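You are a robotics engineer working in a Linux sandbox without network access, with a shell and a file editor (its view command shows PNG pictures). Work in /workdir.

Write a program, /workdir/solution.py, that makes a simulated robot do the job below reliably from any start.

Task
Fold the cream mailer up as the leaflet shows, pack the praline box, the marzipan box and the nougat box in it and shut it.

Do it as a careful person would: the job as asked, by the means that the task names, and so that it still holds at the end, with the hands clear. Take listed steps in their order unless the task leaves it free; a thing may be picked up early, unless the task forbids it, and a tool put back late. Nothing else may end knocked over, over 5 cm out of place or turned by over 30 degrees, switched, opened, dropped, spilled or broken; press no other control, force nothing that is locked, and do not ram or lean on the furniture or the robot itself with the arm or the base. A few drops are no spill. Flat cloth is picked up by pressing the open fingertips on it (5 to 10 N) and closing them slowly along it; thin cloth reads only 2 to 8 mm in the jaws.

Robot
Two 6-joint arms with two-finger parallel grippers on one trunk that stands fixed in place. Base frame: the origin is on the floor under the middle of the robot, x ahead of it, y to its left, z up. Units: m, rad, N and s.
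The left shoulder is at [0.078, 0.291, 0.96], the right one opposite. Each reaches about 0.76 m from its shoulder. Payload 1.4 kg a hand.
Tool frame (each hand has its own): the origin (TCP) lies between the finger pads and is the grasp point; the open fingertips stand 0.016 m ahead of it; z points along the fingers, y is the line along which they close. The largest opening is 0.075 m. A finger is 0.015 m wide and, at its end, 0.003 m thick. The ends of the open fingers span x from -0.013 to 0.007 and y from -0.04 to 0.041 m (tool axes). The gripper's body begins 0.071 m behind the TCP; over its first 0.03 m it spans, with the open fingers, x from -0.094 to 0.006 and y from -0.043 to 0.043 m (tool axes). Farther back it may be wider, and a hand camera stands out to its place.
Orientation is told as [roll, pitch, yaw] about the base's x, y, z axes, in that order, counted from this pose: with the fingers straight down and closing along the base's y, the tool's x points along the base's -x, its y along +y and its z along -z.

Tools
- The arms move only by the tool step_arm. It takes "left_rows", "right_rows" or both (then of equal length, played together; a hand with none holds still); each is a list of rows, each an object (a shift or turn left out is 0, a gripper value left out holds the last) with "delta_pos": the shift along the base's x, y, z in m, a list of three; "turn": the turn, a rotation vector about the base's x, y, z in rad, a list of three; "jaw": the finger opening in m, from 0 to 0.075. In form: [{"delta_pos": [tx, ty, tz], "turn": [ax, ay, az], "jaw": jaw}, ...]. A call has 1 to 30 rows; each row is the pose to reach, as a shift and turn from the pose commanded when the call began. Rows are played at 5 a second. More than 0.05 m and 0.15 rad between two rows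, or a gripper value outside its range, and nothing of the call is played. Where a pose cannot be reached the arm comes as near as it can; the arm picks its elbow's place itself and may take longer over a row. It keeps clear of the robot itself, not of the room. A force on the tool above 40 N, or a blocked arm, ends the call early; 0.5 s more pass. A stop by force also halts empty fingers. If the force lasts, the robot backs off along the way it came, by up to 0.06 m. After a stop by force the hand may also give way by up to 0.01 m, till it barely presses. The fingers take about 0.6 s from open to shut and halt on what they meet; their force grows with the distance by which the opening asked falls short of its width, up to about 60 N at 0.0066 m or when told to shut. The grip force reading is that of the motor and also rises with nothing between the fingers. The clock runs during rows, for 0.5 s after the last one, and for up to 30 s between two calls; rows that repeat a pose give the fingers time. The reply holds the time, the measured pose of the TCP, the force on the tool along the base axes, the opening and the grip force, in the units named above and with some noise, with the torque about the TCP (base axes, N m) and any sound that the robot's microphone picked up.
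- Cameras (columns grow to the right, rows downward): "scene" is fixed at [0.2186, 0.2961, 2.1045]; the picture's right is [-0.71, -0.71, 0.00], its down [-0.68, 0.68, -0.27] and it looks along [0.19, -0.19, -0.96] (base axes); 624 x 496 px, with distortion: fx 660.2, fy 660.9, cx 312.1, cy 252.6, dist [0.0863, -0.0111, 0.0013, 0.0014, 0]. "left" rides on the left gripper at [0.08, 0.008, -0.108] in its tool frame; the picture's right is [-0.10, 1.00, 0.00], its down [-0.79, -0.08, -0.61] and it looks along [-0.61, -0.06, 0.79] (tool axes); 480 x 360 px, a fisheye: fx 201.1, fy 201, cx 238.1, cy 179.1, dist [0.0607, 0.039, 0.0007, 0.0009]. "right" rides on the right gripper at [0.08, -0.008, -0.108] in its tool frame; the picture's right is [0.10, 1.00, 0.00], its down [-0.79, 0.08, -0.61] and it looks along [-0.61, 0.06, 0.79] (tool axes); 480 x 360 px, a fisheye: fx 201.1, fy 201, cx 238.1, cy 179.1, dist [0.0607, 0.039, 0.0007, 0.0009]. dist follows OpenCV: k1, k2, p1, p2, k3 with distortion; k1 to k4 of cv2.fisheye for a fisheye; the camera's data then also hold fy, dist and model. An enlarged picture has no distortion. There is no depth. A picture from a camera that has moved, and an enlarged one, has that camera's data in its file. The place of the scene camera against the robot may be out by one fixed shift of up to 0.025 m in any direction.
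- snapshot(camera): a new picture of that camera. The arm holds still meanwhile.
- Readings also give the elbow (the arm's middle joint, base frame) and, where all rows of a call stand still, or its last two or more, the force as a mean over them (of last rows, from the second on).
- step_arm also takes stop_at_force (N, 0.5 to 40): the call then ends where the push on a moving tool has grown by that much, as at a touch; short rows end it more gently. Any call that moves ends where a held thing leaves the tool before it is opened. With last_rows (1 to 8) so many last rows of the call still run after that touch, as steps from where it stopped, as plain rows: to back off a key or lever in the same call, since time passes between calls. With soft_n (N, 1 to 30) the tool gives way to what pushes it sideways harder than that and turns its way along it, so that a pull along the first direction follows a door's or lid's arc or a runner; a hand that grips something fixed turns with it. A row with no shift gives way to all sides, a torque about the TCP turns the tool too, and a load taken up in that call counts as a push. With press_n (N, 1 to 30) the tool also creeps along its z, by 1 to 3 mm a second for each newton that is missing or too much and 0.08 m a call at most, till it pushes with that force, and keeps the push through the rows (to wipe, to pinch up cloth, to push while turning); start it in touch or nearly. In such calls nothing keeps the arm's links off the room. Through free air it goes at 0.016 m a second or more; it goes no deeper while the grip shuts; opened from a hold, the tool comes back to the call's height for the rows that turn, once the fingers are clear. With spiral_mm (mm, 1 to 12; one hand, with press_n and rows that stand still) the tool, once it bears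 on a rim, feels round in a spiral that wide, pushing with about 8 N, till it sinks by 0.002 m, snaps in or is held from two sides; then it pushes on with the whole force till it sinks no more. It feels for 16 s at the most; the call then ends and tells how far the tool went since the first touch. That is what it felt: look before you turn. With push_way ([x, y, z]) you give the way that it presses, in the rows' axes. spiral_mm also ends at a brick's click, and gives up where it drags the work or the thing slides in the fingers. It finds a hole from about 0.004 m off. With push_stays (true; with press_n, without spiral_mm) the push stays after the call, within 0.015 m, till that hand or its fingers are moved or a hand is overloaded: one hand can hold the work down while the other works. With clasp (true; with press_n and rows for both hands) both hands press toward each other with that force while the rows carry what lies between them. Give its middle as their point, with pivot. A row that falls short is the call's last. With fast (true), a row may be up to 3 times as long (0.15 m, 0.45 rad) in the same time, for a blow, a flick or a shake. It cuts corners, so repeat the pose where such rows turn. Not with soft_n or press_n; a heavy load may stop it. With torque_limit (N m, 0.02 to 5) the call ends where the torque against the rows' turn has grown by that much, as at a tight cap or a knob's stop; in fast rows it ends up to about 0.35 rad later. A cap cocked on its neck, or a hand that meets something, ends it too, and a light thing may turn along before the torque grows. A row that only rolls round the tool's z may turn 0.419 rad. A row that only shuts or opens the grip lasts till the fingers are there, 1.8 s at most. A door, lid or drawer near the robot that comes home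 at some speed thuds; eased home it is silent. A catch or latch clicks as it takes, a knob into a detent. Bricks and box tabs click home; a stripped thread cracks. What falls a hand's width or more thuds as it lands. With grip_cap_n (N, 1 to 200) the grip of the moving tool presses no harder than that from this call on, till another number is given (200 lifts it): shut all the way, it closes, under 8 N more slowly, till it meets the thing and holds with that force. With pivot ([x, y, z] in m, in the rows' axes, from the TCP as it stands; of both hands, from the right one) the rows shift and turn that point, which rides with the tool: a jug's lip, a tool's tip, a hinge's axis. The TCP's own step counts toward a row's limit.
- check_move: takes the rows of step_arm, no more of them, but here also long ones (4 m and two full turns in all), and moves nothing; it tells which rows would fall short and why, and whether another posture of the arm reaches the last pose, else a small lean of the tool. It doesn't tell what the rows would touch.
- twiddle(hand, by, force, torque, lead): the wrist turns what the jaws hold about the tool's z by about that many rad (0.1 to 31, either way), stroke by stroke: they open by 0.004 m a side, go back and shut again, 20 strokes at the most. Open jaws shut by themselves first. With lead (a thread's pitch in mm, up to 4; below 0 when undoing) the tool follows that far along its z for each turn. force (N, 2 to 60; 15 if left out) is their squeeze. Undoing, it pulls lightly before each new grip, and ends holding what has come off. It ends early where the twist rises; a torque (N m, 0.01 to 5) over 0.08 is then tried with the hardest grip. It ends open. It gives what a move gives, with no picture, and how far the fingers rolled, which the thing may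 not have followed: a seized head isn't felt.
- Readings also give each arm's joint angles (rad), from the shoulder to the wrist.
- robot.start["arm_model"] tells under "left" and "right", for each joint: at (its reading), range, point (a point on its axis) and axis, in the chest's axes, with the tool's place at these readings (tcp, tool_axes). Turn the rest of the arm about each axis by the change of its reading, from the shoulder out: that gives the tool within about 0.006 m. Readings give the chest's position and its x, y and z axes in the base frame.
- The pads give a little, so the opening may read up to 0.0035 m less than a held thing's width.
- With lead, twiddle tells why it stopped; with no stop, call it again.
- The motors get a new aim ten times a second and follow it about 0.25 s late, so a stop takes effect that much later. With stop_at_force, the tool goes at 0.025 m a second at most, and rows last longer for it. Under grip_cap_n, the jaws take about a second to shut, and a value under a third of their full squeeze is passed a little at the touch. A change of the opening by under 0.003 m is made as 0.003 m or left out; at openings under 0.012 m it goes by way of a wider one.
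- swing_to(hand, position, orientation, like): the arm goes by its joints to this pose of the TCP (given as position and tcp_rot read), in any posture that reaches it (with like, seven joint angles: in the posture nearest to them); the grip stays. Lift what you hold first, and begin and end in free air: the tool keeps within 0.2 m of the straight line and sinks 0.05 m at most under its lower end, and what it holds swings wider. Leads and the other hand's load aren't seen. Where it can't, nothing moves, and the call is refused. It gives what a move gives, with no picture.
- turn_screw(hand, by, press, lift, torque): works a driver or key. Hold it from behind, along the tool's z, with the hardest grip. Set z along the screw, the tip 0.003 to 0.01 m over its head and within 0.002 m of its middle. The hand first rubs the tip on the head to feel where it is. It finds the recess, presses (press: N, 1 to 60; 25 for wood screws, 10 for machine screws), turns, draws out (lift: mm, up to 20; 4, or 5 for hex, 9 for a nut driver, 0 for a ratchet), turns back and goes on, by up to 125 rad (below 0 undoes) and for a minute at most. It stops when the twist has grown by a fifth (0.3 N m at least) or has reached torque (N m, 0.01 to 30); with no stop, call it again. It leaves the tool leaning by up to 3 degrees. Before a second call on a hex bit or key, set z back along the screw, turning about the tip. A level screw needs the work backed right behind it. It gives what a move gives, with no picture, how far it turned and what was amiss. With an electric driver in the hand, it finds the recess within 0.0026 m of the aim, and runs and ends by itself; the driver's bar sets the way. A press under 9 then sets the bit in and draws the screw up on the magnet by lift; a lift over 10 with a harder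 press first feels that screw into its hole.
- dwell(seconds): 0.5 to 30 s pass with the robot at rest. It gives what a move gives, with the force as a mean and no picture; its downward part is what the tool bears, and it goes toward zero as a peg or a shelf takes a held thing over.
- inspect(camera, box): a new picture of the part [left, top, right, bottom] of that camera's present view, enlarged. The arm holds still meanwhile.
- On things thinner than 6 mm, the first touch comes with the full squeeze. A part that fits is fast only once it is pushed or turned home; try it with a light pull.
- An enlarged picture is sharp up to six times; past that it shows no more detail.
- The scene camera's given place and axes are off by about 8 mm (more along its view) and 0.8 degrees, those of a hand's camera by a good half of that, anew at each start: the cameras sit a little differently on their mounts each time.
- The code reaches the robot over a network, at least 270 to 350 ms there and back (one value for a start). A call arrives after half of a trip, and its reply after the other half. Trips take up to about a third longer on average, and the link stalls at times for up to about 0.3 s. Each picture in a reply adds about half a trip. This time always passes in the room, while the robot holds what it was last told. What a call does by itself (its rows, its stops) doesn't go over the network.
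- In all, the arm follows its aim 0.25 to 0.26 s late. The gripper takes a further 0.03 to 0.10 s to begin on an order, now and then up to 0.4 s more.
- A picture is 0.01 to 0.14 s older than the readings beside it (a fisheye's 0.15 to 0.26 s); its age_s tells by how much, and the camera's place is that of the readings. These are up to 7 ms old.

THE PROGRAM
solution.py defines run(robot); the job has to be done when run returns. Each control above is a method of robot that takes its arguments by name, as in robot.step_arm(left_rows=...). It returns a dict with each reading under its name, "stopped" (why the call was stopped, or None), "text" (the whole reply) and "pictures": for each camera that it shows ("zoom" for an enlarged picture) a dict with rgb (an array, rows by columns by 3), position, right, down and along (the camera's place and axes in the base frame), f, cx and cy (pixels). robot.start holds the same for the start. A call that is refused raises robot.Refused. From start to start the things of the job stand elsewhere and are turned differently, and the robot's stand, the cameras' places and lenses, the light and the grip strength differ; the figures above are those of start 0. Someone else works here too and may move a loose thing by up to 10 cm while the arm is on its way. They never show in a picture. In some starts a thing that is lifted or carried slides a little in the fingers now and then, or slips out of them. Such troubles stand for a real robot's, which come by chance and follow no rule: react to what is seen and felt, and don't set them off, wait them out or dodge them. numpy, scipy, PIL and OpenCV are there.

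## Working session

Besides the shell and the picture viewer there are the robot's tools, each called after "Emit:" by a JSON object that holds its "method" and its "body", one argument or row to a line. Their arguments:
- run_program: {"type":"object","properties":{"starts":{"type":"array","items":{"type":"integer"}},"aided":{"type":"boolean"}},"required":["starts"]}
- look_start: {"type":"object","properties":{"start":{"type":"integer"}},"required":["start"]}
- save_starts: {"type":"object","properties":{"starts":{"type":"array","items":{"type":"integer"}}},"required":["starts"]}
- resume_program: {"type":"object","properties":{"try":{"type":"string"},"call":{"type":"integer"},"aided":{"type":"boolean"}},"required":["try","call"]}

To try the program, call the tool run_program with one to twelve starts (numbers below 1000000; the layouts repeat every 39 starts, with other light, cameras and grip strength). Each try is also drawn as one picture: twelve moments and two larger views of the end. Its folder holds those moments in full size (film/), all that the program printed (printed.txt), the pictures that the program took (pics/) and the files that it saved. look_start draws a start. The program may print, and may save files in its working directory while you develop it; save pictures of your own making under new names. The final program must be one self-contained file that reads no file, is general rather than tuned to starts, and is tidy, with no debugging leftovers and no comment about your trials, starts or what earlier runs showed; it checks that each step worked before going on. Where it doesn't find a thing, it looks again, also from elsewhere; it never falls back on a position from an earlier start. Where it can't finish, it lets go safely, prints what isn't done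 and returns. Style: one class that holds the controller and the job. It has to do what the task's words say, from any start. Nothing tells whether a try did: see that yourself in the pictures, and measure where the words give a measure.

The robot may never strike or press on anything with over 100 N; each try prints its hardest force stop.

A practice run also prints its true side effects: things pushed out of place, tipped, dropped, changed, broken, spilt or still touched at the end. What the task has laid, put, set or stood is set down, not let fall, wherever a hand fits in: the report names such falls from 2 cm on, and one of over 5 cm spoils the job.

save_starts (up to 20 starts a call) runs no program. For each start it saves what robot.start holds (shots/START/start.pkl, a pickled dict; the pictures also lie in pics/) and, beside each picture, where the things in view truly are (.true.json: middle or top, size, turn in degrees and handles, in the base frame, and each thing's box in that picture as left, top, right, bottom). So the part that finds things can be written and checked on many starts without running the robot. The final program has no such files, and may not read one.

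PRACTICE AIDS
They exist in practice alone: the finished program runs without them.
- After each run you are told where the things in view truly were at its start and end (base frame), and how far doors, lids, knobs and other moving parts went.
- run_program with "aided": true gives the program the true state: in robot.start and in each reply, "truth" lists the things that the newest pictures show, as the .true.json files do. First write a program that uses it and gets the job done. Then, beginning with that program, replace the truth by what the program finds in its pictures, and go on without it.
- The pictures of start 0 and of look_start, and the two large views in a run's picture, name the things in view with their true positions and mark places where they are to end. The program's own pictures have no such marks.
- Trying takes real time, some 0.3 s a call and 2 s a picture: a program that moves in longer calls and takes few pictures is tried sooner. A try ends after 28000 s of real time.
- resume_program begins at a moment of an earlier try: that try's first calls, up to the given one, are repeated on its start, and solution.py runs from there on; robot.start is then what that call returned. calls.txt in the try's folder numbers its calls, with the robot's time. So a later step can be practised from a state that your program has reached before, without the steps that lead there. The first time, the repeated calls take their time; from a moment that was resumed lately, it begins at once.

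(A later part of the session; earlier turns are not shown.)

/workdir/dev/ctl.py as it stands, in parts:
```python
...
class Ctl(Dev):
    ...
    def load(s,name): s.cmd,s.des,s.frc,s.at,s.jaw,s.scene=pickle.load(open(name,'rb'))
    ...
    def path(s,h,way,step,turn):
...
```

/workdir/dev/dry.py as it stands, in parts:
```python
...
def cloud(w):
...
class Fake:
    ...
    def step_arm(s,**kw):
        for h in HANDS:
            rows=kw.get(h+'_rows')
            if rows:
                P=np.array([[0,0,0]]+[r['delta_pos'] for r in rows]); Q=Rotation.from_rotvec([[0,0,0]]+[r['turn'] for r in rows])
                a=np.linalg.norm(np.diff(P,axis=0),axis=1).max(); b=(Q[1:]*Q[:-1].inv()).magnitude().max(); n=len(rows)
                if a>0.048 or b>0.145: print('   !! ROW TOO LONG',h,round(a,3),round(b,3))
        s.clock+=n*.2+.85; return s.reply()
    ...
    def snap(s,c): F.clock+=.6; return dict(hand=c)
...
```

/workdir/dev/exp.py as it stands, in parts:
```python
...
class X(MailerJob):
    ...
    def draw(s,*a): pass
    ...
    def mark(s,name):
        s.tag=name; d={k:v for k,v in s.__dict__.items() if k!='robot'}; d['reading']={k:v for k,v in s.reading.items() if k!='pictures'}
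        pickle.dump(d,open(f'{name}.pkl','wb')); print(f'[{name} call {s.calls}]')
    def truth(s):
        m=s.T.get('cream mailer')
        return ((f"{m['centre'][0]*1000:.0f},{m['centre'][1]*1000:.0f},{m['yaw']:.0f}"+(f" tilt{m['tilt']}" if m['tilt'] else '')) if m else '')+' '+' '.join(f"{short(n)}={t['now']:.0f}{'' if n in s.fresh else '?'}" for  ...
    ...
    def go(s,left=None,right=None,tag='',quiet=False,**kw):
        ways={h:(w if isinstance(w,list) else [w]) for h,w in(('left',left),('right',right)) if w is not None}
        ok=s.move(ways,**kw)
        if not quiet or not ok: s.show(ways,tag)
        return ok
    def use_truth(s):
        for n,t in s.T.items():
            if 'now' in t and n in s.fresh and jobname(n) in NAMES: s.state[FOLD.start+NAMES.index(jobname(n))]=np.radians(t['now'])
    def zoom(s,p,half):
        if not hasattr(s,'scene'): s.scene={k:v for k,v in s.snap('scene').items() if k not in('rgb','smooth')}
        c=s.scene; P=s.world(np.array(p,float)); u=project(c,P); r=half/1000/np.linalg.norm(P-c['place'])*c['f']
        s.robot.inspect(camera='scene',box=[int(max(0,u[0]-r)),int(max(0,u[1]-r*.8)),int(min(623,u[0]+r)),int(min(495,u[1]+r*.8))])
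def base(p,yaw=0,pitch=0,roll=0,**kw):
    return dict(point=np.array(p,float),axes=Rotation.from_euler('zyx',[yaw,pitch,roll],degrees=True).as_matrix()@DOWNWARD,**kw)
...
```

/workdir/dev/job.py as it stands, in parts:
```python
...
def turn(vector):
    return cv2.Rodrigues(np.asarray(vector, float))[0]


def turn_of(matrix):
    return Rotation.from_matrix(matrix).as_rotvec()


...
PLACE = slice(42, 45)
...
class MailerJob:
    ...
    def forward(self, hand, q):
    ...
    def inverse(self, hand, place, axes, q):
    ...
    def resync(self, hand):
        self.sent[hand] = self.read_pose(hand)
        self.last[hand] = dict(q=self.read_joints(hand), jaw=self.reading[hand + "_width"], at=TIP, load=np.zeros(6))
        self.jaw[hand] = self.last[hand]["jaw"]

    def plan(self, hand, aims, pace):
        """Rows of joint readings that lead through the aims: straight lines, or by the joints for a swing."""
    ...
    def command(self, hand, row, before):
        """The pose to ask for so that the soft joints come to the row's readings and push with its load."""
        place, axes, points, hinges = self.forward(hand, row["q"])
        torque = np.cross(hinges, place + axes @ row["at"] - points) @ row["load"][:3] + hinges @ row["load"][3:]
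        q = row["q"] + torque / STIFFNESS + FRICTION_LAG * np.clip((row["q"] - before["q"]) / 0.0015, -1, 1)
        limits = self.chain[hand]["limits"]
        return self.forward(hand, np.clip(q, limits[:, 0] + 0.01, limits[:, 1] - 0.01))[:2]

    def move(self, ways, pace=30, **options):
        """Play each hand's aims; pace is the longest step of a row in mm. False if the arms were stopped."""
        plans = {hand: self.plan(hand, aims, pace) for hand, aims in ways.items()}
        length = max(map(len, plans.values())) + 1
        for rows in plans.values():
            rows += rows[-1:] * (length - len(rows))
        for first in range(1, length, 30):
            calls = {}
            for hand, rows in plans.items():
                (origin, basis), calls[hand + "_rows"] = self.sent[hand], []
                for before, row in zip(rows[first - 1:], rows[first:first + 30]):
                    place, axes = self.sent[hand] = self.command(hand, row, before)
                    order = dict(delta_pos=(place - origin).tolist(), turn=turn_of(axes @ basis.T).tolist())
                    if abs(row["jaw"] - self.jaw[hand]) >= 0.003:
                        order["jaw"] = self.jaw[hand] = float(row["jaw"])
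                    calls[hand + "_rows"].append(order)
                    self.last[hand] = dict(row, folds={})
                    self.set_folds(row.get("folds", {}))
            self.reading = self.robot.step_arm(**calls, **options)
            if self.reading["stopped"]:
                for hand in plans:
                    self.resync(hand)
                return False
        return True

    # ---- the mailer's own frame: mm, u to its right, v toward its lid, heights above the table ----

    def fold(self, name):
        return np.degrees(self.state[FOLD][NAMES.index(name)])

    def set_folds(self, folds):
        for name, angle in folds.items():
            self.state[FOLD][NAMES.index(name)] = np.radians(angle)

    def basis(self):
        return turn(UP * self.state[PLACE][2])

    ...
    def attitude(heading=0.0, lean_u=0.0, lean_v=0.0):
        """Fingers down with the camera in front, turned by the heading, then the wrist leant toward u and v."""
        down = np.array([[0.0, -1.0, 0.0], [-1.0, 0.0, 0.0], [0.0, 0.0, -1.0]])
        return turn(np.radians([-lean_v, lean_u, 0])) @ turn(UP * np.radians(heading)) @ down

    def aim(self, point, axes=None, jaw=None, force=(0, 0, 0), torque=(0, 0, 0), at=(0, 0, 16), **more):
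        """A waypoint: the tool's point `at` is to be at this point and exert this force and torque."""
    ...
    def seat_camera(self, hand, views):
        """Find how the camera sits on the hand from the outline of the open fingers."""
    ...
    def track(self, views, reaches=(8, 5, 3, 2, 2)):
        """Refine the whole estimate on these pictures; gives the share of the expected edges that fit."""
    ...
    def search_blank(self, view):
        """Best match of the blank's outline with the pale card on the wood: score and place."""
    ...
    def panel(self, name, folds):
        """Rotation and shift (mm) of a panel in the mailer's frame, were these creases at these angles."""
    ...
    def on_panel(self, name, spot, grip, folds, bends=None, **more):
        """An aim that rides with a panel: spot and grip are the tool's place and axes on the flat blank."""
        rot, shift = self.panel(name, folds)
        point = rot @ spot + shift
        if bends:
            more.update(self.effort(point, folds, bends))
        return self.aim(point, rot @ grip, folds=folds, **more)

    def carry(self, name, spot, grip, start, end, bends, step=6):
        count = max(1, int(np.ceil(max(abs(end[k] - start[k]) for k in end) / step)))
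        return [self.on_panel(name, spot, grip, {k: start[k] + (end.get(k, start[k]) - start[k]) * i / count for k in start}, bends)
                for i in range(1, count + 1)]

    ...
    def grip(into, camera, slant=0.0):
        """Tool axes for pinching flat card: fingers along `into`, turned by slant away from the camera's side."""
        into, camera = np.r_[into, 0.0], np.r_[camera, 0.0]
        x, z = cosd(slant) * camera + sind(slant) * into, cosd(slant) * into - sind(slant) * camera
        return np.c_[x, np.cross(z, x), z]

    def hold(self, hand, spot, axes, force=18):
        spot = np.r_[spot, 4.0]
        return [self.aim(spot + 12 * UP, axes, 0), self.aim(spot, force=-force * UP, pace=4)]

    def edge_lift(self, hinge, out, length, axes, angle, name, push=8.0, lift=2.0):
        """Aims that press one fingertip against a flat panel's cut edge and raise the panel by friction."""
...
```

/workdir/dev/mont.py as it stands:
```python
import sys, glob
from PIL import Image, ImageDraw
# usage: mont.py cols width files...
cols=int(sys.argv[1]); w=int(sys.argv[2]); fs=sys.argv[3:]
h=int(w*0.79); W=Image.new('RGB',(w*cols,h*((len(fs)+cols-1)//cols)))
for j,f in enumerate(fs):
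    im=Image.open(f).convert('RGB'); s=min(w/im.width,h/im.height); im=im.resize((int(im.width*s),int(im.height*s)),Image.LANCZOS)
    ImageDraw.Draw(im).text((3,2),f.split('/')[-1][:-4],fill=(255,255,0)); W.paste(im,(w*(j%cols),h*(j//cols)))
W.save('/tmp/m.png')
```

```bash
cd /workdir; cat > dev/feas.py <<'EOF'
import sys; sys.path.insert(0,'/workdir/dev')
import dry
from dry import *
def fresh(cx,cy,yaw=-90):
    J=MailerJob(Fake(pickle.load(open('/workdir/shots/4/start.pkl','rb')))); J.state[PLACE]=cx,cy,np.radians(yaw); return J
def joints(J,h,aims):
    lim=J.chain[h]['limits']; wide=lim.copy(); wide[3]=-4,4; wide[5]=-5,5; wide[4]=0.11,3.03; J.chain[h]['limits']=wide
    q=J.chain[h]['rest']; axes=None; Q=[]
    for a in aims:
        axes=a.get('axes',axes); p=a['point']-axes@a['at']
        for guess in (q,J.chain[h]['rest'],J.chain[h]['rest']+[0,0,0,-1,0,1.5],J.chain[h]['rest']+[0,0,0,0,0,-1.5]):
            r,miss=J.inverse(h,p,axes,guess); r[[3,5]]=(r[[3,5]]+np.pi)%(2*np.pi)-np.pi
            if miss<1e-3: break
        q=r; Q.append(np.r_[np.degrees(q),miss*1000])
    J.chain[h]['limits']=lim; return np.array(Q)
def margin(J,h,aims):
    Q=joints(J,h,aims); lim=np.degrees(J.chain[h]['limits']); d=np.minimum(Q[:,:6]-lim[:,0],lim[:,1]-Q[:,:6]); d[:,2]-=9; d[Q[:,6]>1,2]=-Q[Q[:,6]>1,6]
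    i,j=np.unravel_index(d.argmin(),d.shape); low=xm=1e9; axes=None
    for a in aims:
        axes=a.get('axes',axes); p=a['point']-axes@a['at']; C=cloud(a.get('jaw',0.003)*1000); W=p+C@axes.T; low=min(low,(W[C[:,2]<-.006,2].min()-TABLE)*1000); xm=min(xm,W[:,0].min())
    return f'{d.min():.0f}(j{j}@{i}) t{low:.0f} x{xm:.2f}'
EOF
cat > /tmp/t.py <<'EOF'
import sys; sys.path.insert(0,'/workdir/dev')
from feas import *
for cx,cy in((.37,.06),(.37,.2)):
  J=fresh(cx,cy)
  for name,spot in(('right wing',(113,183,0.)),('right back ear',(117,85,0.))):
   for w in(43,65):
    for cam in(-1,1):
     o=[]
     for sl in(-45,-30,-15,0):
        G=J.grip((-1,0),(0,cam),-sl*cam); spot=np.array(spot); f={name:w,'back':0,'lid':0}
        A=[J.on_panel(name,spot-25*G[:,2],G,f)]+J.carry(name,spot,G,f,{'back':112},None,10)
        o.append(margin(J,'right',A))
     print(cy,name[6:10],w,cam,' | '.join(o))
EOF
python3 /tmp/t.py
```

```text
0.06 wing 43 -1 -212(j2@0) t-4 x0.19 | -150(j2@0) t20 x0.18 | -78(j2@0) t8 x0.17 | -67(j3@12) t-25 x0.18
0.06 wing 43 1 -136(j2@0) t29 x0.17 | -69(j2@0) t29 x0.18 | -61(j5@0) t7 x0.19 | -61(j3@12) t-15 x0.21
0.06 wing 65 -1 -221(j2@0) t18 x0.16 | -164(j2@0) t27 x0.14 | -96(j2@0) t-7 x0.13 | -69(j3@12) t-38 x0.13
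0.06 wing 65 1 -147(j2@0) t47 x0.13 | -84(j2@0) t21 x0.13 | -59(j5@11) t-1 x0.15 | -63(j3@12) t-32 x0.17
0.06 back 43 -1 -123(j2@0) t-14 x0.23 | -51(j2@0) t-50 x0.22 | -44(j3@12) t-82 x0.21 | -60(j3@12) t-115 x0.22
0.06 back 43 1 -51(j5@8) t-35 x0.21 | -59(j5@5) t-61 x0.22 | -61(j5@8) t-83 x0.23 | -60(j5@10) t-105 x0.24
0.06 back 65 -1 -129(j2@0) t-27 x0.20 | -63(j2@0) t-63 x0.18 | -47(j3@12) t-96 x0.17 | -63(j3@12) t-128 x0.17
0.06 back 65 1 -60(j5@0) t-43 x0.17 | -59(j5@11) t-68 x0.17 | -58(j5@10) t-91 x0.18 | -59(j5@10) t-121 x0.19
0.2 wing 43 -1 -261(j2@0) t-4 x0.19 | -189(j2@0) t20 x0.18 | -105(j2@0) t8 x0.17 | -37(j3@12) t-25 x0.18
0.2 wing 43 1 -127(j2@1) t29 x0.17 | -96(j2@0) t29 x0.18 | -61(j5@10) t7 x0.19 | -59(j5@10) t-15 x0.21
0.2 wing 65 -1 -267(j2@0) t18 x0.16 | -218(j2@0) t27 x0.14 | -142(j2@0) t-7 x0.13 | -74(j2@0) t-38 x0.13
0.2 wing 65 1 -190(j2@0) t47 x0.13 | -103(j2@0) t21 x0.13 | -66(j2@0) t-1 x0.15 | -58(j5@10) t-32 x0.17
0.2 back 43 -1 -168(j2@0) t-14 x0.23 | -86(j2@0) t-50 x0.22 | -19(j3@12) t-82 x0.21 | -37(j3@12) t-115 x0.22
0.2 back 43 1 -86(j2@0) t-35 x0.21 | -61(j5@10) t-61 x0.22 | -60(j5@10) t-83 x0.23 | -59(j5@10) t-105 x0.24
0.2 back 65 -1 -183(j2@0) t-27 x0.20 | -116(j2@0) t-63 x0.18 | -55(j2@0) t-96 x0.17 | -38(j3@12) t-128 x0.17
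0.2 back 65 1 -106(j2@0) t-43 x0.17 | -62(j5@12) t-68 x0.17 | -59(j5@11) t-91 x0.18 | -58(j5@10) t-121 x0.19
```

```bash
cd /workdir; python3 -c "
import pickle
L=pickle.load(open('dev/layouts.pkl','rb'))[4]
for k in list(L)[:40]:
    if any(w in k for w in('lid','back wall','right inner','right wall','right back')) or k=='cream mailer': print(L[k])
"; ls runs/016_start4; ls runs
```

```text
{'name': 'cream mailer', 'centre': [0.373, 0.062, 0.721], 'size': [0.176, 0.108, 0.003], 'yaw': -87.0, 'tilt': 0, 'foot_top_z': [0.72, 0.723], 'box': [204, 104, 303, 168]}
{'name': 'cream mailer right inner wall', 'centre': [0.384, -0.127, 0.721], 'handles': [[0.385, -0.15, 0.721]], 'moves': 'turns', 'axis': [-1.0, -0.06, 0.0], 'pivot': [0.382, -0.096, 0.721], 'now': 0.0, 'shut_open': [90.0, 0.0], 'box': [141, 128, 182, 175]}
{'name': 'cream mailer right wall top', 'centre': [0.382, -0.093, 0.721], 'moves': 'turns', 'axis': [-1.0, -0.06, 0.0], 'pivot': [0.382, -0.089, 0.721], 'now': 0.0, 'shut_open': [90.0, 0.0], 'box': [169, 127, 185, 162]}
{'name': 'cream mailer back wall', 'centre': [0.459, 0.067, 0.721], 'moves': 'turns', 'axis': [0.06, -1.0, 0.0], 'pivot': [0.427, 0.065, 0.721], 'now': -0.0, 'shut_open': [90.0, 0.0], 'box': [218, 157, 293, 189]}
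{'name': 'cream mailer right back ear', 'centre': [0.463, -0.042, 0.721], 'handles': [[0.46, -0.06, 0.721]], 'moves': 'turns', 'axis': [-1.0, -0.06, 0.0], 'pivot': [0.464, -0.018, 0.721], 'now': 0.0, 'shut_open': [90.0, 0.0], 'box': [197, 169, 224, 191]}
cal.pkl
calls.txt
film
film.png
log.pkl
pics
printed.txt
solution.py
003_start4
004_start4
005_start4
006_start4
007_start4
008_start4
009_start4
010_start4
011_start4
012_start4
013_start23
013_start4
014_start23
014_start4
015_start23
015_start4
016_start4
017_start4
018_start4
```

```bash
cd /workdir
cat > solution.py <<'EOF'
import sys, re; sys.path.insert(0,'/workdir/dev')
from exp import *
def run(robot):
    J=X(robot,'/workdir/runs/016_start4/cal.pkl'); A=J.attitude
    J.go([J.aim((0,0,60)),base([0.3,0.4,0.9],swing=True)],quiet=True)
    V=[]
    for p,ax in(((60,0,120),A(0,10,-5)),((40,20,90),A(70,0,-10)),((100,60,80),A(20,40,-15)),((60,-20,80),A(30,-10,-20))):
        J.go(right=J.aim(p,ax,75,swing=True),quiet=True); V.append(J.snap('right'))
    J.seat_camera('right',V)
    print([round(J.track([v],(24,16,10,6,4,2.5,2)),2) for v in V])
    come,work,leave=J.edge_lift((77,181),(1,0),56,A(0,12,-15),65,'right wing')
    J.go([J.aim((-10,181,80),A(0,-15,-15),0,swing=True)],[dict(come[0],swing=True)],quiet=True); print(J.track([J.snap('right')]))
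    J.mark('cal')
    come,work,leave=J.edge_lift((77,181),(1,0),56,A(0,12,-15),65,'right wing')
    J.go(J.hold('left',(-10,181),A(0,-15,-15)),come,tag='hold')
    J.go(right=work[:2],tag='edge'); J.go(right=work[2:8]); J.go(right=work[8:]); J.zoom((80,150,30),130); J.go(right=leave)
    J.use_truth(); J.snap('right')
    H=A(-70,-10,-25)
    J.go([J.aim((-10,181,50)),J.aim((-25,-5,50),H)]+J.hold('left',(-25,-5),H),quiet=True); J.snap('left')
    J.mark('wing')
    G=A(0,55,-5)
    J.go(right=[J.aim((150,181,50),G,0),J.aim((135,181,10),pace=10),J.aim((92,181,5),pace=6)],tag='under'); J.draw(); J.snap('right')
    def way(b0,b1):
        W=[]
        for b in np.arange(b0+4,b1+1,4):
            rot,shift=J.panel('lid',{'back':b-8*min(1,b/20),'lid':8*min(1,b/20)})
            p=rot@(np.interp(b,(0,4,16),(92,88,68)),181,np.interp(b,(0,16,90),(3,-10,-8)))+shift
            W.append(J.aim(p,G,force=rot@(0,0,1.5),folds={'back':b-8*min(1,b/20),'lid':8*min(1,b/20)}))
        return W
    for b0,b1 in((0,16),(16,48),(48,88),(88,120)):
        J.go(right=way(b0,b1),tag=str(b1)); J.zoom((40,80,60),200); J.snap('left')
        if b1 in(48,120): J.draw()
    J.go(right=way(76,116)[::-1]+[J.aim((160,85,140),folds={'back':88,'lid':0})],tag='back'); J.zoom((40,80,60),200); J.snap('right'); J.snap('left')
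    J.go(right=J.aim((170,60,170),A(0,20,-10),30),tag='rest'); J.use_truth(); J.snap('right')
    J.mark('back')
EOF
python3 dev/dry.py 4 2>&1 | tail -20
```

```text
[1.0, 1.0, 1.0, 1.0]
1.0
[cal] 32s
[wing] 54s
   run:22 (20 rows) right~right wing -4@20
   run:31 (4 rows) right~right wing -5@1
   run:31 (8 rows) right~right wing -5@3
   run:31 (10 rows) right~right wing -4@4
   run:31 (8 rows) right~right wing -0@1, left~lid -5@6, left~tuck -4@8
   run:33 (14 rows) left~lid -5@2, right~right wing -3@10
[back] 80s
dry time 80
```

View /tmp/m.png

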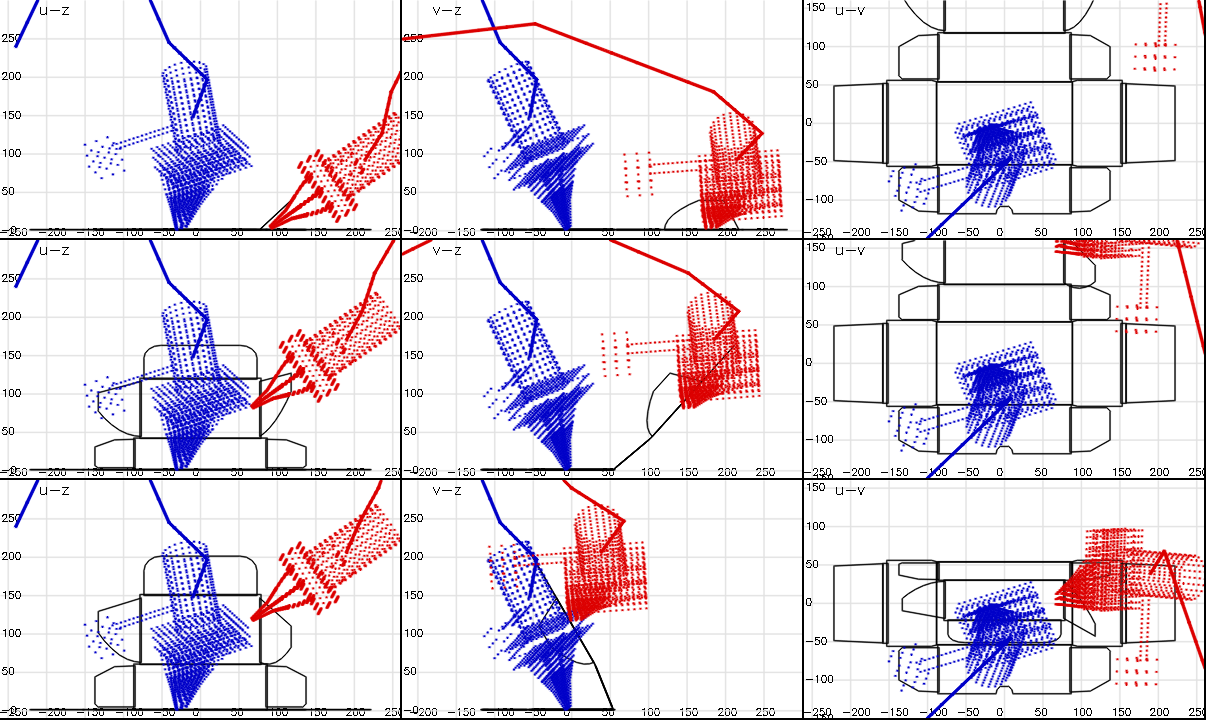

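```bash
cd /workdir; sed -i 's/H=A(-70,-10,-25)/H=A(-80,-10,-42)/; s/(-25,-5,50)/(-25,-15,50)/; s/(-25,-5),H/(-25,-15),H/' solution.py; cat >> solution.py <<'EOF'
    f={n:J.fold(n) for n in('right wing','back','lid')}; print(f)
    G=J.grip((-1,0),(0,-1),-35); spot=np.array([108,183,0.])
    J.go(right=[J.on_panel('right wing',spot-50*G[:,2],G,f,jaw=40,swing=True),J.on_panel('right wing',spot,G,f,pace=8)]); J.snap('right'); J.draw()
    J.go(right=[J.on_panel('right wing',spot,G,f,jaw=0,rows=4)],tag='pinch')
    for end,b in(({'right wing':10},{'right wing':-1,'back':0,'lid':0}),({'right wing':-25},{'right wing':-1,'back':0,'lid':0}),({'right wing':0,'lid':-20},{'back':0,'lid':-1,'right wing':0}),({'lid':-45},{'back':0,'lid':-1,'right wing':0}),({'lid':-25},{'back':0,'lid':0,'right wing':0})):
        J.go(right=J.carry('right wing',spot,G,f,end,b),tag=str(end)); f.update(end); J.snap('left'); J.go(right=[{}],tag='-')
    J.go(right=[J.on_panel('right wing',spot,G,f,jaw=30,rows=3),J.on_panel('right wing',spot-50*G[:,2],G,f)]); J.zoom((40,80,60),200); J.snap('right'); J.snap('left'); J.go(right=[{}],tag='end')
EOF
python3 dev/dry.py 4 2>&1 | tail -20
```

```text
   run:41 (1 rows) right joint3 -4@1, right~right wing -5@1
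   run:41 (10 rows) right joint3 -2@1, right~right wing -5@1
   run:41 (1 rows) right~right wing -5@1
Traceback (most recent call last):
  File "/workdir/dev/dry.py", line 87, in <module>
    runpy.run_path('/workdir/solution.py')['run'](F); print('dry time',round(F.clock))
    ~~~~~~~~~~~~~~~~~~~~~~~~~~~~~~~~~~~~~~~~~~~~~^^^
  File "/workdir/solution.py", line 41, in run
    J.go(right=J.carry('right wing',spot,G,f,end,b),tag=str(end)); f.update(end); J.snap('left'); J.go(right=[{}],tag='-')
    ~~~~^^^^^^^^^^^^^^^^^^^^^^^^^^^^^^^^^^^^^^^^^^^^^^^^^^^^^^^^^
  File "/workdir/dev/exp.py", line 44, in go
    ok=s.move(ways,**kw)
  File "/workdir/dev/dry.py", line 61, in checked
    plans={h:s.plan(h,a,pace) for h,a in ways.items()}; n=max(map(len,plans.values())); worst={}; state=s.state.copy()
             ~~~~~~^^^^^^^^^^
  File "/workdir/dev/job.py", line 256, in plan
    q = self.reach(hand, start + (end - start) * part - rot @ at, rot, rows[-1]["q"])
  File "/workdir/dev/job.py", line 264, in reach
    raise GiveUp(f"the {hand} hand cannot reach {np.round(place, 3)} {np.round(q, 2)}")
job.GiveUp: the right hand cannot reach [ 0.5 -0.1  0.8] [ 0.3  1.6 -0.1  1.6  0.5 -1.2]
```

```bash
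cd /workdir; sed -i 's/J.grip((-1,0),(0,-1),-35)/J.grip((-1,0),(0,-1),-40)/' solution.py; python3 - <<'EOF'
s=open('/workdir/solution.py').read()
a=s.index("    for end,b in(({'right wing':10}"); b=s.index("        J.go(right=J.carry")
s=s[:a]+"    for end,b in(({'right wing':30,'lid':-20},{'back':0,'lid':-1,'right wing':0}),({'right wing':35,'lid':-42},{'back':0,'lid':-1,'right wing':0}),({'lid':-15,'right wing':25},{'back':0,'lid':0,'right wing':0}),({'lid':0,'right wing':0},{'right wing':-1,'back':0,'lid':0}),({'right wing':-18},{'right wing':-1,'back':0,'lid':0}),({'lid':-5,'right wing':0},{'back':0,'lid':0,'right wing':0})):\n"+s[b:]
open('/workdir/solution.py','w').write(s)
EOF
python3 dev/dry.py 4 2>&1 | grep -v '~right wing -[0-9]@[0-9]*$' | tail -20
```

```text
[1.0, 1.0, 1.0, 1.0]
1.0
[cal] 32s
[wing] 54s
[back] 81s
{'right wing': np.float64(43.0), 'back': np.float64(88.0), 'lid': np.float64(0.0)}
   !! ROW TOO LONG right 0.017 0.207
   !! ROW TOO LONG right 0.021 0.234
dry time 115
```

```bash
cd /workdir; python3 - <<'EOF'
s=open('dev/job.py').read()
a=s.index("    def move(self, ways"); b=s.index("    # ---- the mailer's own frame")
s=s[:a]+'''    def move(self, ways, pace=30, **options):
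        """Play each hand's aims; pace is the longest step of a row in mm. False if the arms were stopped."""
        plans = {hand: self.plan(hand, aims, pace) for hand, aims in ways.items()}
        length, poses, steps = max(map(len, plans.values())) + 1, dict(self.sent), []
        for rows in plans.values():
            rows += rows[-1:] * (length - len(rows))
        for i in range(1, length):
            before, poses = poses, {hand: self.command(hand, rows[i], rows[i - 1]) for hand, rows in plans.items()}
            gaps = {hand: (poses[hand][0] - before[hand][0], turn_of(poses[hand][1] @ before[hand][1].T)) for hand in plans}
            parts = 1 + int(max(max(np.linalg.norm(shift) / 0.046, np.linalg.norm(twist) / 0.14) for shift, twist in gaps.values()))
            for part in np.arange(1, parts + 1) / parts:
                steps.append({hand: (before[hand][0] + part * shift, turn(part * twist) @ before[hand][1], plans[hand][i])
                              for hand, (shift, twist) in gaps.items()})
        return all(self.play(steps[first:first + 30], options) for first in range(0, len(steps), 30))

    def play(self, steps, options):
        calls = {}
        for hand in steps[0]:
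            (origin, basis), calls[hand + "_rows"] = self.sent[hand], []
            for place, axes, row in (step[hand] for step in steps):
                order = dict(delta_pos=(place - origin).tolist(), turn=turn_of(axes @ basis.T).tolist())
                if abs(row["jaw"] - self.jaw[hand]) >= 0.003:
                    order["jaw"] = self.jaw[hand] = float(row["jaw"])
                calls[hand + "_rows"].append(order)
                self.sent[hand], self.last[hand] = (place, axes), dict(row, folds={})
                self.set_folds(row.get("folds", {}))
        self.reading = self.robot.step_arm(**calls, **options)
        halted = [hand for hand in steps[0] if self.reading["stopped"] or f"{hand} hand out of reach" in self.reading["text"]]
        for hand in halted:
            self.resync(hand)
        return not halted

'''+s[b:]
open('dev/job.py','w').write(s)
EOF
python3 dev/dry.py 4 2>&1 | grep -v '~right wing -[0-9]@[0-9]*$' | tail -5
```

```text
[cal] 32s
[wing] 54s
[back] 81s
{'right wing': np.float64(43.0), 'back': np.float64(88.0), 'lid': np.float64(0.0)}
dry time 116
```

Emit:
{"method": "resume_program", "body": {
  "try": "016_start4",
  "call": 10,
  "aided": true
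}}

```text
start 4: the program crashed; ended at 59 s after 14 calls; force stops 0; side effects: parcel lid is still touched; parcel right dust is still touched; picture: runs/019_start4/film.png
truly, at the start (base frame, m): cream mailer middle [0.373, 0.062, 0.721], turned -87.0 degrees; praline box middle [0.372, -0.365, 0.739], turned 49.0 degrees; cream mailer inside top [0.377, 0.062, 0.723], turned -87.0 degrees; marzipan box middle [0.424, -0.307, 0.738], turned 49.0 degrees; nougat box middle [0.475, -0.248, 0.738], turned 49.0 degrees; cream mailer front wall middle [0.288, 0.057, 0.721], turned to 0.0 degrees (shut 90.0, open 0.0); cream mailer right front ear middle [0.295, -0.052, 0.721], turned to -0.0 degrees (shut 90.0, open 0.0); treats board middle [0.424, -0.307, 0.725], turned 49.0 degrees; cream mailer right outer wall middle [0.38, -0.058, 0.721], turned to -0.0 degrees (shut 90.0, open 0.0); cream mailer left front ear middle [0.283, 0.166, 0.721], turned to -0.0 degrees (shut 90.0, open 0.0); cream mailer right inner wall middle [0.384, -0.127, 0.721], turned to 0.0 degrees (shut 90.0, open 0.0); cream mailer right wall top middle [0.382, -0.093, 0.721], turned to 0.0 degrees (shut 90.0, open 0.0); cream mailer left outer wall middle [0.366, 0.182, 0.721], turned to -0.0 degrees (shut 90.0, open 0.0); cream mailer back wall middle [0.459, 0.067, 0.721], turned to -0.0 degrees (shut 90.0, open 0.0); cream mailer right back ear middle [0.463, -0.042, 0.721], turned to 0.0 degrees (shut 90.0, open 0.0); cream mailer left wall top middle [0.364, 0.216, 0.721], turned to 0.0 degrees (shut 90.0, open 0.0)
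truly, at the end (base frame, m): cream mailer middle [0.373, 0.062, 0.722], turned -87.0 degrees; cream mailer inside top [0.377, 0.062, 0.723], turned -87.0 degrees; marzipan box middle [0.424, -0.307, 0.738], turned 49.0 degrees; nougat box middle [0.475, -0.248, 0.738], turned 49.0 degrees; cream mailer lid middle [0.542, 0.071, 0.721], turned to 0.0 degrees (shut 90.0, open 0.0); cream mailer right lid wing middle [0.548, -0.028, 0.729], turned to 18.3 degrees (shut 90.0, open 0.0); cream mailer tuck flap middle [0.622, 0.076, 0.721], turned to 0.0 degrees (shut 90.0, open 0.0); cream mailer left lid wing middle [0.537, 0.171, 0.721], turned to 0.0 degrees (shut 90.0, open 0.0); cream mailer back wall middle [0.459, 0.067, 0.721], turned to -0.0 degrees (shut 90.0, open 0.0); cream mailer right back ear middle [0.463, -0.042, 0.722], turned to 0.0 degrees (shut 90.0, open 0.0); cream mailer left back ear middle [0.451, 0.175, 0.722], turned to 0.0 degrees (shut 90.0, open 0.0); cream mailer right outer wall middle [0.38, -0.058, 0.722], turned to -0.0 degrees (shut 90.0, open 0.0); cream mailer right wall top middle [0.382, -0.093, 0.722], turned to -0.0 degrees (shut 90.0, open 0.0); cream mailer right inner wall middle [0.384, -0.127, 0.722], turned to -0.0 degrees (shut 90.0, open 0.0); cream mailer left outer wall middle [0.366, 0.182, 0.722], turned to 0.0 degrees (shut 90.0, open 0.0); mailer leaflet middle [0.757, 0.103, 0.853], turned -78.0 degrees
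truly, parts that move: cream mailer front wall turns from 90 (shut) to 0 (open) degrees: 0 at the start, 0 to 0 on the way, 0 at the end; cream mailer right front ear turns from 90 (shut) to 0 (open) degrees: -0 at the start, -0 to -0 on the way, -0 at the end; cream mailer right outer wall turns from 90 (shut) to 0 (open) degrees: -0 at the start, -0 to -0 on the way, -0 at the end; cream mailer left front ear turns from 90 (shut) to 0 (open) degrees: -0 at the start, -0 to -0 on the way, -0 at the end; cream mailer right inner wall turns from 90 (shut) to 0 (open) degrees: 0 at the start, 0 to 0 on the way, -0 at the end; cream mailer right wall top turns from 90 (shut) to 0 (open) degrees: 0 at the start, 0 to 0 on the way, -0 at the end; cream mailer left outer wall turns from 90 (shut) to 0 (open) degrees: -0 at the start, -0 to -0 on the way, 0 at the end; cream mailer back wall turns from 90 (shut) to 0 (open) degrees: -0 at the start, -0 to -0 on the way, -0 at the end
[np.float64(0.91), np.float64(0.79), np.float64(0.87), np.float64(0.77)]
0.7727272727272727
[cal call 21]
hold 52s l=-15,173,1 e=-5,-7,-3 r=2 F=0,-1,19 w=0 r=141,176,17 e=1,-5,-10 r=1 F=-2,3,-1 w=40   | 373,62,-87 
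edge 55s r=127,177,6 e=-6,-4,5 r=1 F=5,8,4 w=41   | 373,62,-87 
 59s r=124,177,23 e=-1,-4,-5 r=1 F=5,9,1 w=41   | 373,62,-87 RLW=18
Traceback (most recent call last):
  File "solution.py", line 16, in run
    J.go(right=work[:2],tag='edge'); J.go(right=work[2:8]); J.go(right=work[8:]); J.zoom((80,150,30),130); J.go(right=leave)
                                                            ~~~~^^^^^^^^^^^^^^^^
  File "/workdir/dev/exp.py", line 44, in go
    ok=s.move(ways,**kw)
  File "/workdir/dev/job.py", line 277, in move
    plans = {hand: self.plan(hand, aims, pace) for hand, aims in ways.items()}
                   ~~~~~~~~~^^^^^^^^^^^^^^^^^^
  File "/workdir/dev/job.py", line 256, in plan
    q = self.reach(hand, start + (end - start) * part - rot @ at, rot, rows[-1]["q"])
  File "/workdir/dev/job.py", line 264, in reach
    raise GiveUp(f"the {hand} hand cannot reach {np.round(place, 3)} {np.round(q, 2)}")
job.GiveUp: the right hand cannot reach [ 0.6 -0.   0.8] [0.5 1.4 0.3 1.1 1.5 0.4]
```

```bash
cd /workdir
python3 -c "
import pickle,numpy as np
L=pickle.load(open('dev/layouts.pkl','rb'))
for s in range(39):
    m=L[s]['cream mailer']; b=L[s].get('treats board'); l=L[s].get('mailer leaflet')
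    print(s,m['centre'][:2],m['yaw'],'|',b and (b['centre'][:2],b['yaw']),'|',l and (l['centre'][:2],l['yaw']))
print(L[0].get('mailer leaflet'))
"
```

```text
0 [0.488, 0.235] -97.0 | ([0.532, -0.196], 34.0) | None
1 [0.374, 0.106] -78.0 | ([0.397, -0.261], 157.0) | None
2 [0.453, 0.248] -25.0 | None | None
3 [0.276, 0.195] -80.0 | ([0.313, -0.181], 131.0) | None
4 [0.373, 0.062] -87.0 | ([0.424, -0.307], 49.0) | None
5 [0.335, 0.194] 140.0 | ([0.329, -0.24], 115.0) | None
6 [0.441, 0.096] -92.0 | None | None
7 [0.475, 0.051] 22.0 | ([0.469, -0.25], -146.0) | None
8 [0.441, 0.087] -48.0 | ([0.505, -0.228], -156.0) | None
9 [0.355, 0.099] -40.0 | ([0.358, -0.289], 133.0) | None
10 [0.426, 0.111] -84.0 | None | None
11 [0.437, 0.21] -94.0 | ([0.477, -0.199], -16.0) | None
12 [0.421, 0.167] -84.0 | None | None
13 [0.336, 0.145] -99.0 | ([0.399, -0.249], 59.0) | None
14 [0.388, 0.213] -70.0 | None | None
15 [0.381, 0.242] -18.0 | None | None
16 [0.434, 0.056] -74.0 | None | None
17 [0.322, 0.081] -73.0 | ([0.472, -0.257], 91.0) | None
18 [0.487, 0.182] -52.0 | ([0.442, -0.256], 59.0) | None
19 [0.438, 0.0] -62.0 | None | None
20 [0.41, 0.233] -14.0 | None | None
21 [0.377, 0.048] -16.0 | ([0.518, -0.248], 121.0) | None
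22 [0.361, 0.277] -42.0 | None | None
23 [0.426, 0.114] -80.0 | ([0.448, -0.231], -20.0) | None
24 [0.495, 0.314] 42.0 | None | None
25 [0.428, 0.168] -36.0 | None | None
26 [0.32, 0.248] -82.0 | None | None
27 [0.398, 0.166] -59.0 | None | None
28 [0.397, 0.241] -155.0 | ([0.372, -0.138], -177.0) | None
29 [0.382, 0.129] -100.0 | ([0.564, -0.129], 164.0) | None
30 [0.438, 0.148] -67.0 | None | None
31 [0.488, 0.106] -31.0 | None | None
32 [0.403, 0.035] 24.0 | ([0.551, -0.301], -39.0) | None
33 [0.393, 0.125] 39.0 | ([0.498, -0.302], -61.0) | None
34 [0.485, 0.151] -119.0 | ([0.483, -0.249], 90.0) | None
35 [0.361, 0.108] -117.0 | ([0.484, -0.278], -63.0) | None
36 [0.385, 0.082] -69.0 | ([0.521, -0.207], 4.0) | None
37 [0.431, 0.091] -72.0 | ([0.417, -0.261], -21.0) | None
38 [0.401, 0.219] -77.0 | None | None
None
```

```bash
cd /workdir; python3 dev/mont.py 2 620 shots/12/pics/*scene.png shots/11/pics/*scene.png shots/38/pics/*scene.png shots/14/pics/*scene.png; cat runs/016_start4/solution.py | head -20
```

```text
import sys; sys.path.insert(0,'/workdir/dev')
from exp import *
def run(robot):
    J=X(robot); A=J.attitude
    J.go(base([0.35,0.2,0.96],0,0,swing=True),base([0.3,-0.35,0.98],swing=True),quiet=True)
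    V=[J.snap('left')]; sc,J.state[PLACE]=J.search_blank(V[0]); print(sc,J.state[PLACE]*[1000,1000,57.3],J.truth())
    x,y,_=J.state[PLACE]
    for p,yaw,pitch,roll in(((0.03,0.03,0.85),-45,0,-10),((0.02,0,0.82),0,-25,15),((0.0,-0.03,0.84),30,5,0)):
        J.go(base(np.array(p)+[x,y,0],yaw,pitch,roll,swing=True),quiet=True); V.append(J.snap('left'))
    J.seat_camera('left',V)
    for v in V: print(J.track([v],(24,16,10,6,4,2.5,2)),end=' ')
    print(J.state[PLACE]*[1000,1000,57.3])
    J.go([J.aim((0,0,60),A(),70,swing=True),J.aim((0,0,12))]); J.track([J.snap('left')])
    J.mark('cal')
    for N in (4,10):
        J.go(J.aim((0,0,3),force=(0,0,-N),pace=4),tag=f'press{N}')
        J.go(J.aim((-30,0,3),force=(-N*.5,0,-N),pace=8))
        J.go(J.aim((-60,0,3),force=(-N*.5,0,-N),pace=8))
        J.go(J.aim((-60,0,3),A(30),force=(0,0,-N),torque=(0,0,N*.03),pace=8),tag='turn')
        J.go(J.aim((-60,0,40),pace=8),quiet=True)
```

View /tmp/m.png

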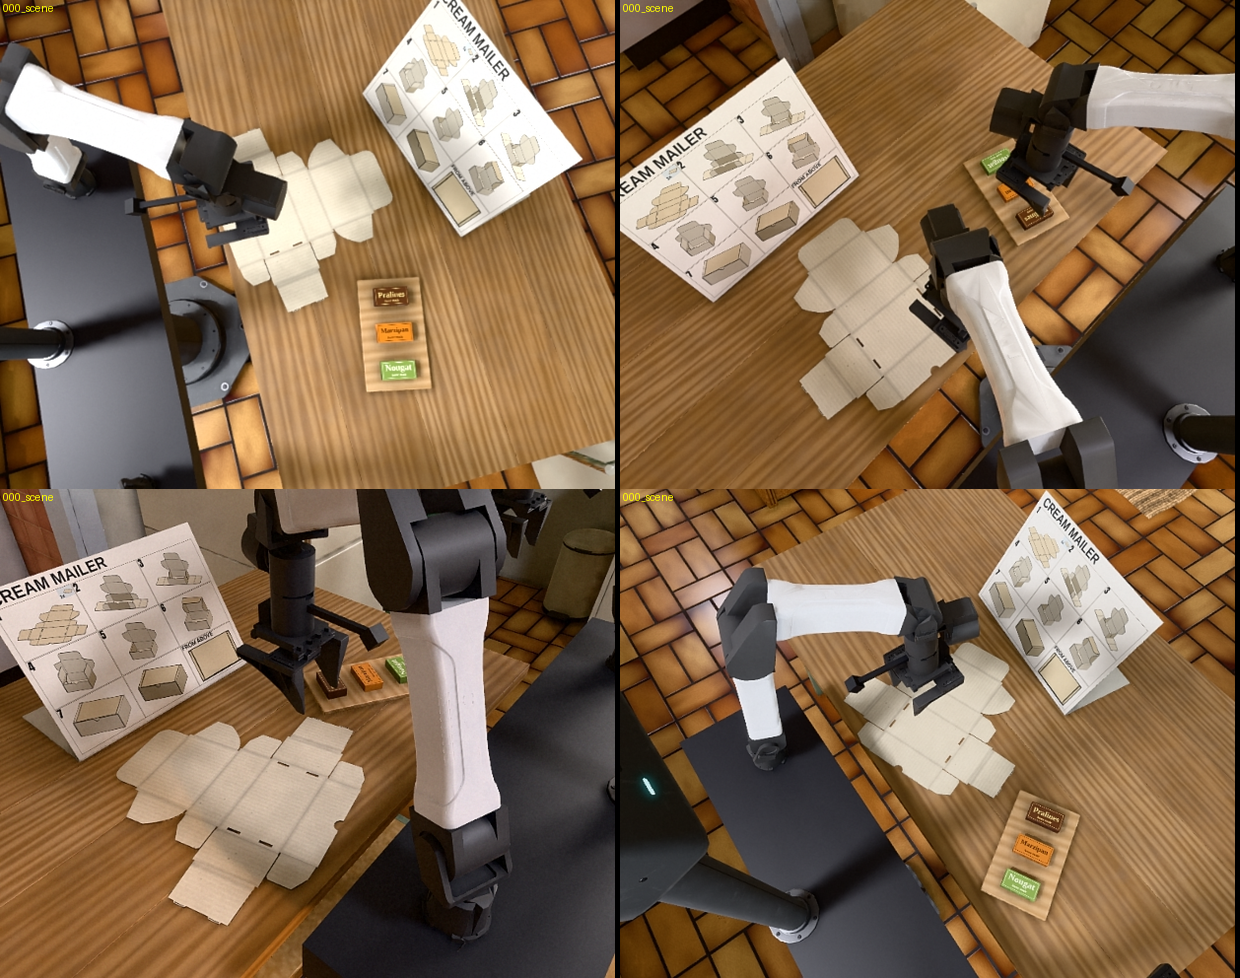

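```bash
cd /workdir; cat > solution.py <<'EOF'
import sys, re; sys.path.insert(0,'/workdir/dev')
from exp import *
def cal(J):
    A=J.attitude
    J.go(base([0.35,0.2,0.96],0,0,swing=True),base([0.3,-0.35,0.98],swing=True),quiet=True)
    V=[J.snap('left')]; sc,J.state[PLACE]=J.search_blank(V[0])
    x,y,_=J.state[PLACE]
    for p,yaw,pitch,roll in(((0.03,0.03,0.85),-45,0,-10),((0.02,0,0.82),0,-25,15),((0.0,-0.03,0.84),30,5,0)):
        J.go(base(np.array(p)+[x,y,0],yaw,pitch,roll,swing=True),quiet=True); V.append(J.snap('left'))
    J.seat_camera('left',V); o=[J.track([v],(24,16,10,6,4,2.5,2)) for v in V]
    J.go(J.aim((-60,0,90),A(-80,-10,-20),swing=True),quiet=True); o.append(J.track([J.snap('left')]))
    J.go(J.aim((-170,0,120),A(0,-10,-10),swing=True),quiet=True)
    V=[]
    for p,ax in(((90,0,110),A(0,20,-15)),((90,-20,80),A(80,20,-15)),((110,70,70),A(0,50,-15)),((130,60,60),A(10,15,-20))):
        J.go(right=J.aim(p,ax,75,swing=True),quiet=True); V.append(J.snap('right'))
    J.seat_camera('right',V); o+=[J.track([v],(24,16,10,6,4,2.5,2)) for v in V]
    print(np.round(o,2)*100,J.state[PLACE]*[1000,1000,57.3],J.truth())
def run(robot):
    J=X(robot); A=J.attitude
    cal(J); J.mark('cal')
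    come,work,leave=J.edge_lift((85,82),(1,0),52.2,A(0,16,-15),65,'right back ear',6,1.5)
    H=A(-60,-15,-5)
    J.go([J.aim((0,82,60),H,0,swing=True)]+J.hold('left',(0,82),H),come,tag='hold')
    J.go(right=work[:2],tag='edge'); J.go(right=work[2:8]); J.go(right=work[8:]); J.zoom((100,80,30),100); J.go(right=leave)
    J.use_truth(); J.snap('right')
    H=A(-88,-5,-22); G=A(0,56,-10)
    J.go([J.aim((0,82,40)),J.aim((0,5,40),H)]+J.hold('left',(0,5),H),[J.aim((165,96,50),G,0)],tag='floor'); J.snap('left'); J.snap('right')
    J.mark('ear')
    J.go(right=[J.aim((140,96,12),pace=10),J.aim((98,96,5),pace=6)],tag='under'); J.draw(); J.snap('right')
    def way(b0,b1):
        W=[]
        for b in np.arange(b0+5,b1+1,5):
            rot,shift=J.panel('back',{'back':b})
            p=rot@(np.interp(b,(0,10,25),(98,92,74)),np.interp(b,(30,60),(96,104)),np.interp(b,(0,10,25,90),(3,-1,-12,-8)))+shift
            W.append(J.aim(p,A(0,np.interp(b,(15,45),(56,72)),-10),force=rot@(0,0,3.5),folds={'back':b}))
        return W
    for b0,b1 in((0,15),(15,35),(35,60),(60,90),(90,115)):
        J.go(right=way(b0,b1),tag=str(b1)); J.zoom((60,80,50),150); J.snap('left')
        if b1 in(35,60,115): J.draw()
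    J.go(right=[dict(a,load=np.zeros(6)) for a in way(70,110)[::-1]]+[J.aim((160,85,60),folds={'back':88})],tag='back'); J.zoom((40,80,60),200); J.snap('right'); J.snap('left')
    J.go(right=J.aim((170,30,120),A(0,25,-15),30),tag='rest'); J.use_truth(); J.snap('right')
    J.mark('back')
EOF
python3 dev/dry.py 12 2>&1 | tail -20
```

```text
[cal] 42s
   run:24 (9 rows) hands -2@9
   run:24 (12 rows) hands -12@12
Traceback (most recent call last):
  File "/workdir/dev/dry.py", line 87, in <module>
    runpy.run_path('/workdir/solution.py')['run'](F); print('dry time',round(F.clock))
    ~~~~~~~~~~~~~~~~~~~~~~~~~~~~~~~~~~~~~~~~~~~~~^^^
  File "/workdir/solution.py", line 24, in run
    J.go(right=work[:2],tag='edge'); J.go(right=work[2:8]); J.go(right=work[8:]); J.zoom((100,80,30),100); J.go(right=leave)
                                                            ~~~~^^^^^^^^^^^^^^^^
  File "/workdir/dev/exp.py", line 44, in go
    ok=s.move(ways,**kw)
  File "/workdir/dev/dry.py", line 61, in checked
    plans={h:s.plan(h,a,pace) for h,a in ways.items()}; n=max(map(len,plans.values())); worst={}; state=s.state.copy()
             ~~~~~~^^^^^^^^^^
  File "/workdir/dev/job.py", line 256, in plan
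    q = self.reach(hand, start + (end - start) * part - rot @ at, rot, rows[-1]["q"])
  File "/workdir/dev/job.py", line 264, in reach
    raise GiveUp(f"the {hand} hand cannot reach {np.round(place, 3)} {np.round(q, 2)}")
job.GiveUp: the right hand cannot reach [0.5 0.1 0.8] [0.6 1.5 0.2 1.1 1.5 0.6]
```

```bash
cd /workdir; cat > /tmp/t.py <<'EOF'
import sys; sys.path.insert(0,'/workdir/dev')
from feas import *
J=fresh(0,0); c=J.chain['right']; P=J.forward('right',c['rest'])[2]; print(np.round(P*1000),np.round(J.forward('right',c['rest'])[0]*1000))
b=c['points'][0]
for z in(0,60,120,180):
    o=[]
    for L in(-20,-10,0,10,20,30,40,50,60,75,90):
        ok=[]
        for r in np.arange(0.1,0.8,0.01):
            a=dict(point=np.array([b[0]+r,b[1],TABLE+z/1000]),axes=J.basis()@J.attitude(0,0,-L),at=TIP)
            q=joints(J,'right',[a])[0]
            if q[6]<1 and 22<q[2]<168 and abs(q[3])<80 and -80<q[1]<112: ok.append(r)
        o.append(f'{L}:{min(ok)*100:.0f}-{max(ok)*100:.0f}' if ok else f'{L}:-')
    print(z,' '.join(o))
EOF
python3 /tmp/t.py
```

```text
[[  60. -300.  919.]
 [  77. -311.  960.]
 [ 181. -383. 1192.]
 [ 388. -524. 1220.]
 [ 451. -567. 1184.]
 [ 442. -561. 1132.]] [ 478. -585. 1001.]
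0 -20:10-39 -10:10-44 0:10-49 10:14-53 20:19-58 30:23-62 40:27-66 50:30-70 60:39-72 75:54-75 90:64-75
60 -20:10-37 -10:10-43 0:10-48 10:11-52 20:16-57 30:21-62 40:26-66 50:31-70 60:34-73 75:49-76 90:63-77
120 -20:10-32 -10:10-39 0:10-46 10:10-51 20:10-56 30:10-60 40:21-65 50:28-69 60:33-73 75:41-77 90:60-78
180 -20:10-25 -10:10-33 0:10-42 10:10-48 20:10-54 30:10-59 40:12-63 50:17-68 60:27-72 75:37-76 90:54-79
```

```bash
cd /workdir; sed -i 's/A(0,16,-15),65/A(0,16,-28),65/; s/J.aim((0,82,60),H,0,swing=True)\]+J.hold(.left.,(0,82),H)/J.aim((-25,82,60),H,0,swing=True)]+J.hold("left",(-25,82),H)/; s/J.aim((0,82,40))/J.aim((-25,82,40))/' solution.py; python3 dev/dry.py 12 2>&1 | tail -20
```

```text
   run:20 cal:5 (6 rows) left joint3 -2@1, right joint3 -1@1
[100. 100. 100. 100. 100. 100. 100. 100. 100.] [421. 167. -84.] 421,167,-84 
[cal] 42s
   run:24 (14 rows) hands -7@14
   run:24 (5 rows) hands -6@1
[ear] 66s
   run:29 (13 rows) right~right back ear -4@13
   run:38 (4 rows) right~right back ear -4@2
   run:38 (4 rows) right table -3@2, right~right back ear -4@2, right~right wing -4@4
   run:38 (5 rows) right table -2@1, right~right back ear -3@1, right~right wing -3@1
   run:38 (6 rows) right~right back ear -2@1, right~right wing -3@4
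   run:38 (5 rows) right~right wing -3@2, left~lid -4@5, left~right wing -4@4, left~tuck -2@5
   run:40 (12 rows) left~lid -3@1, left~right wing -4@1, right~right back ear -2@9, right~right wing -3@4
[back] 91s
dry time 91
```

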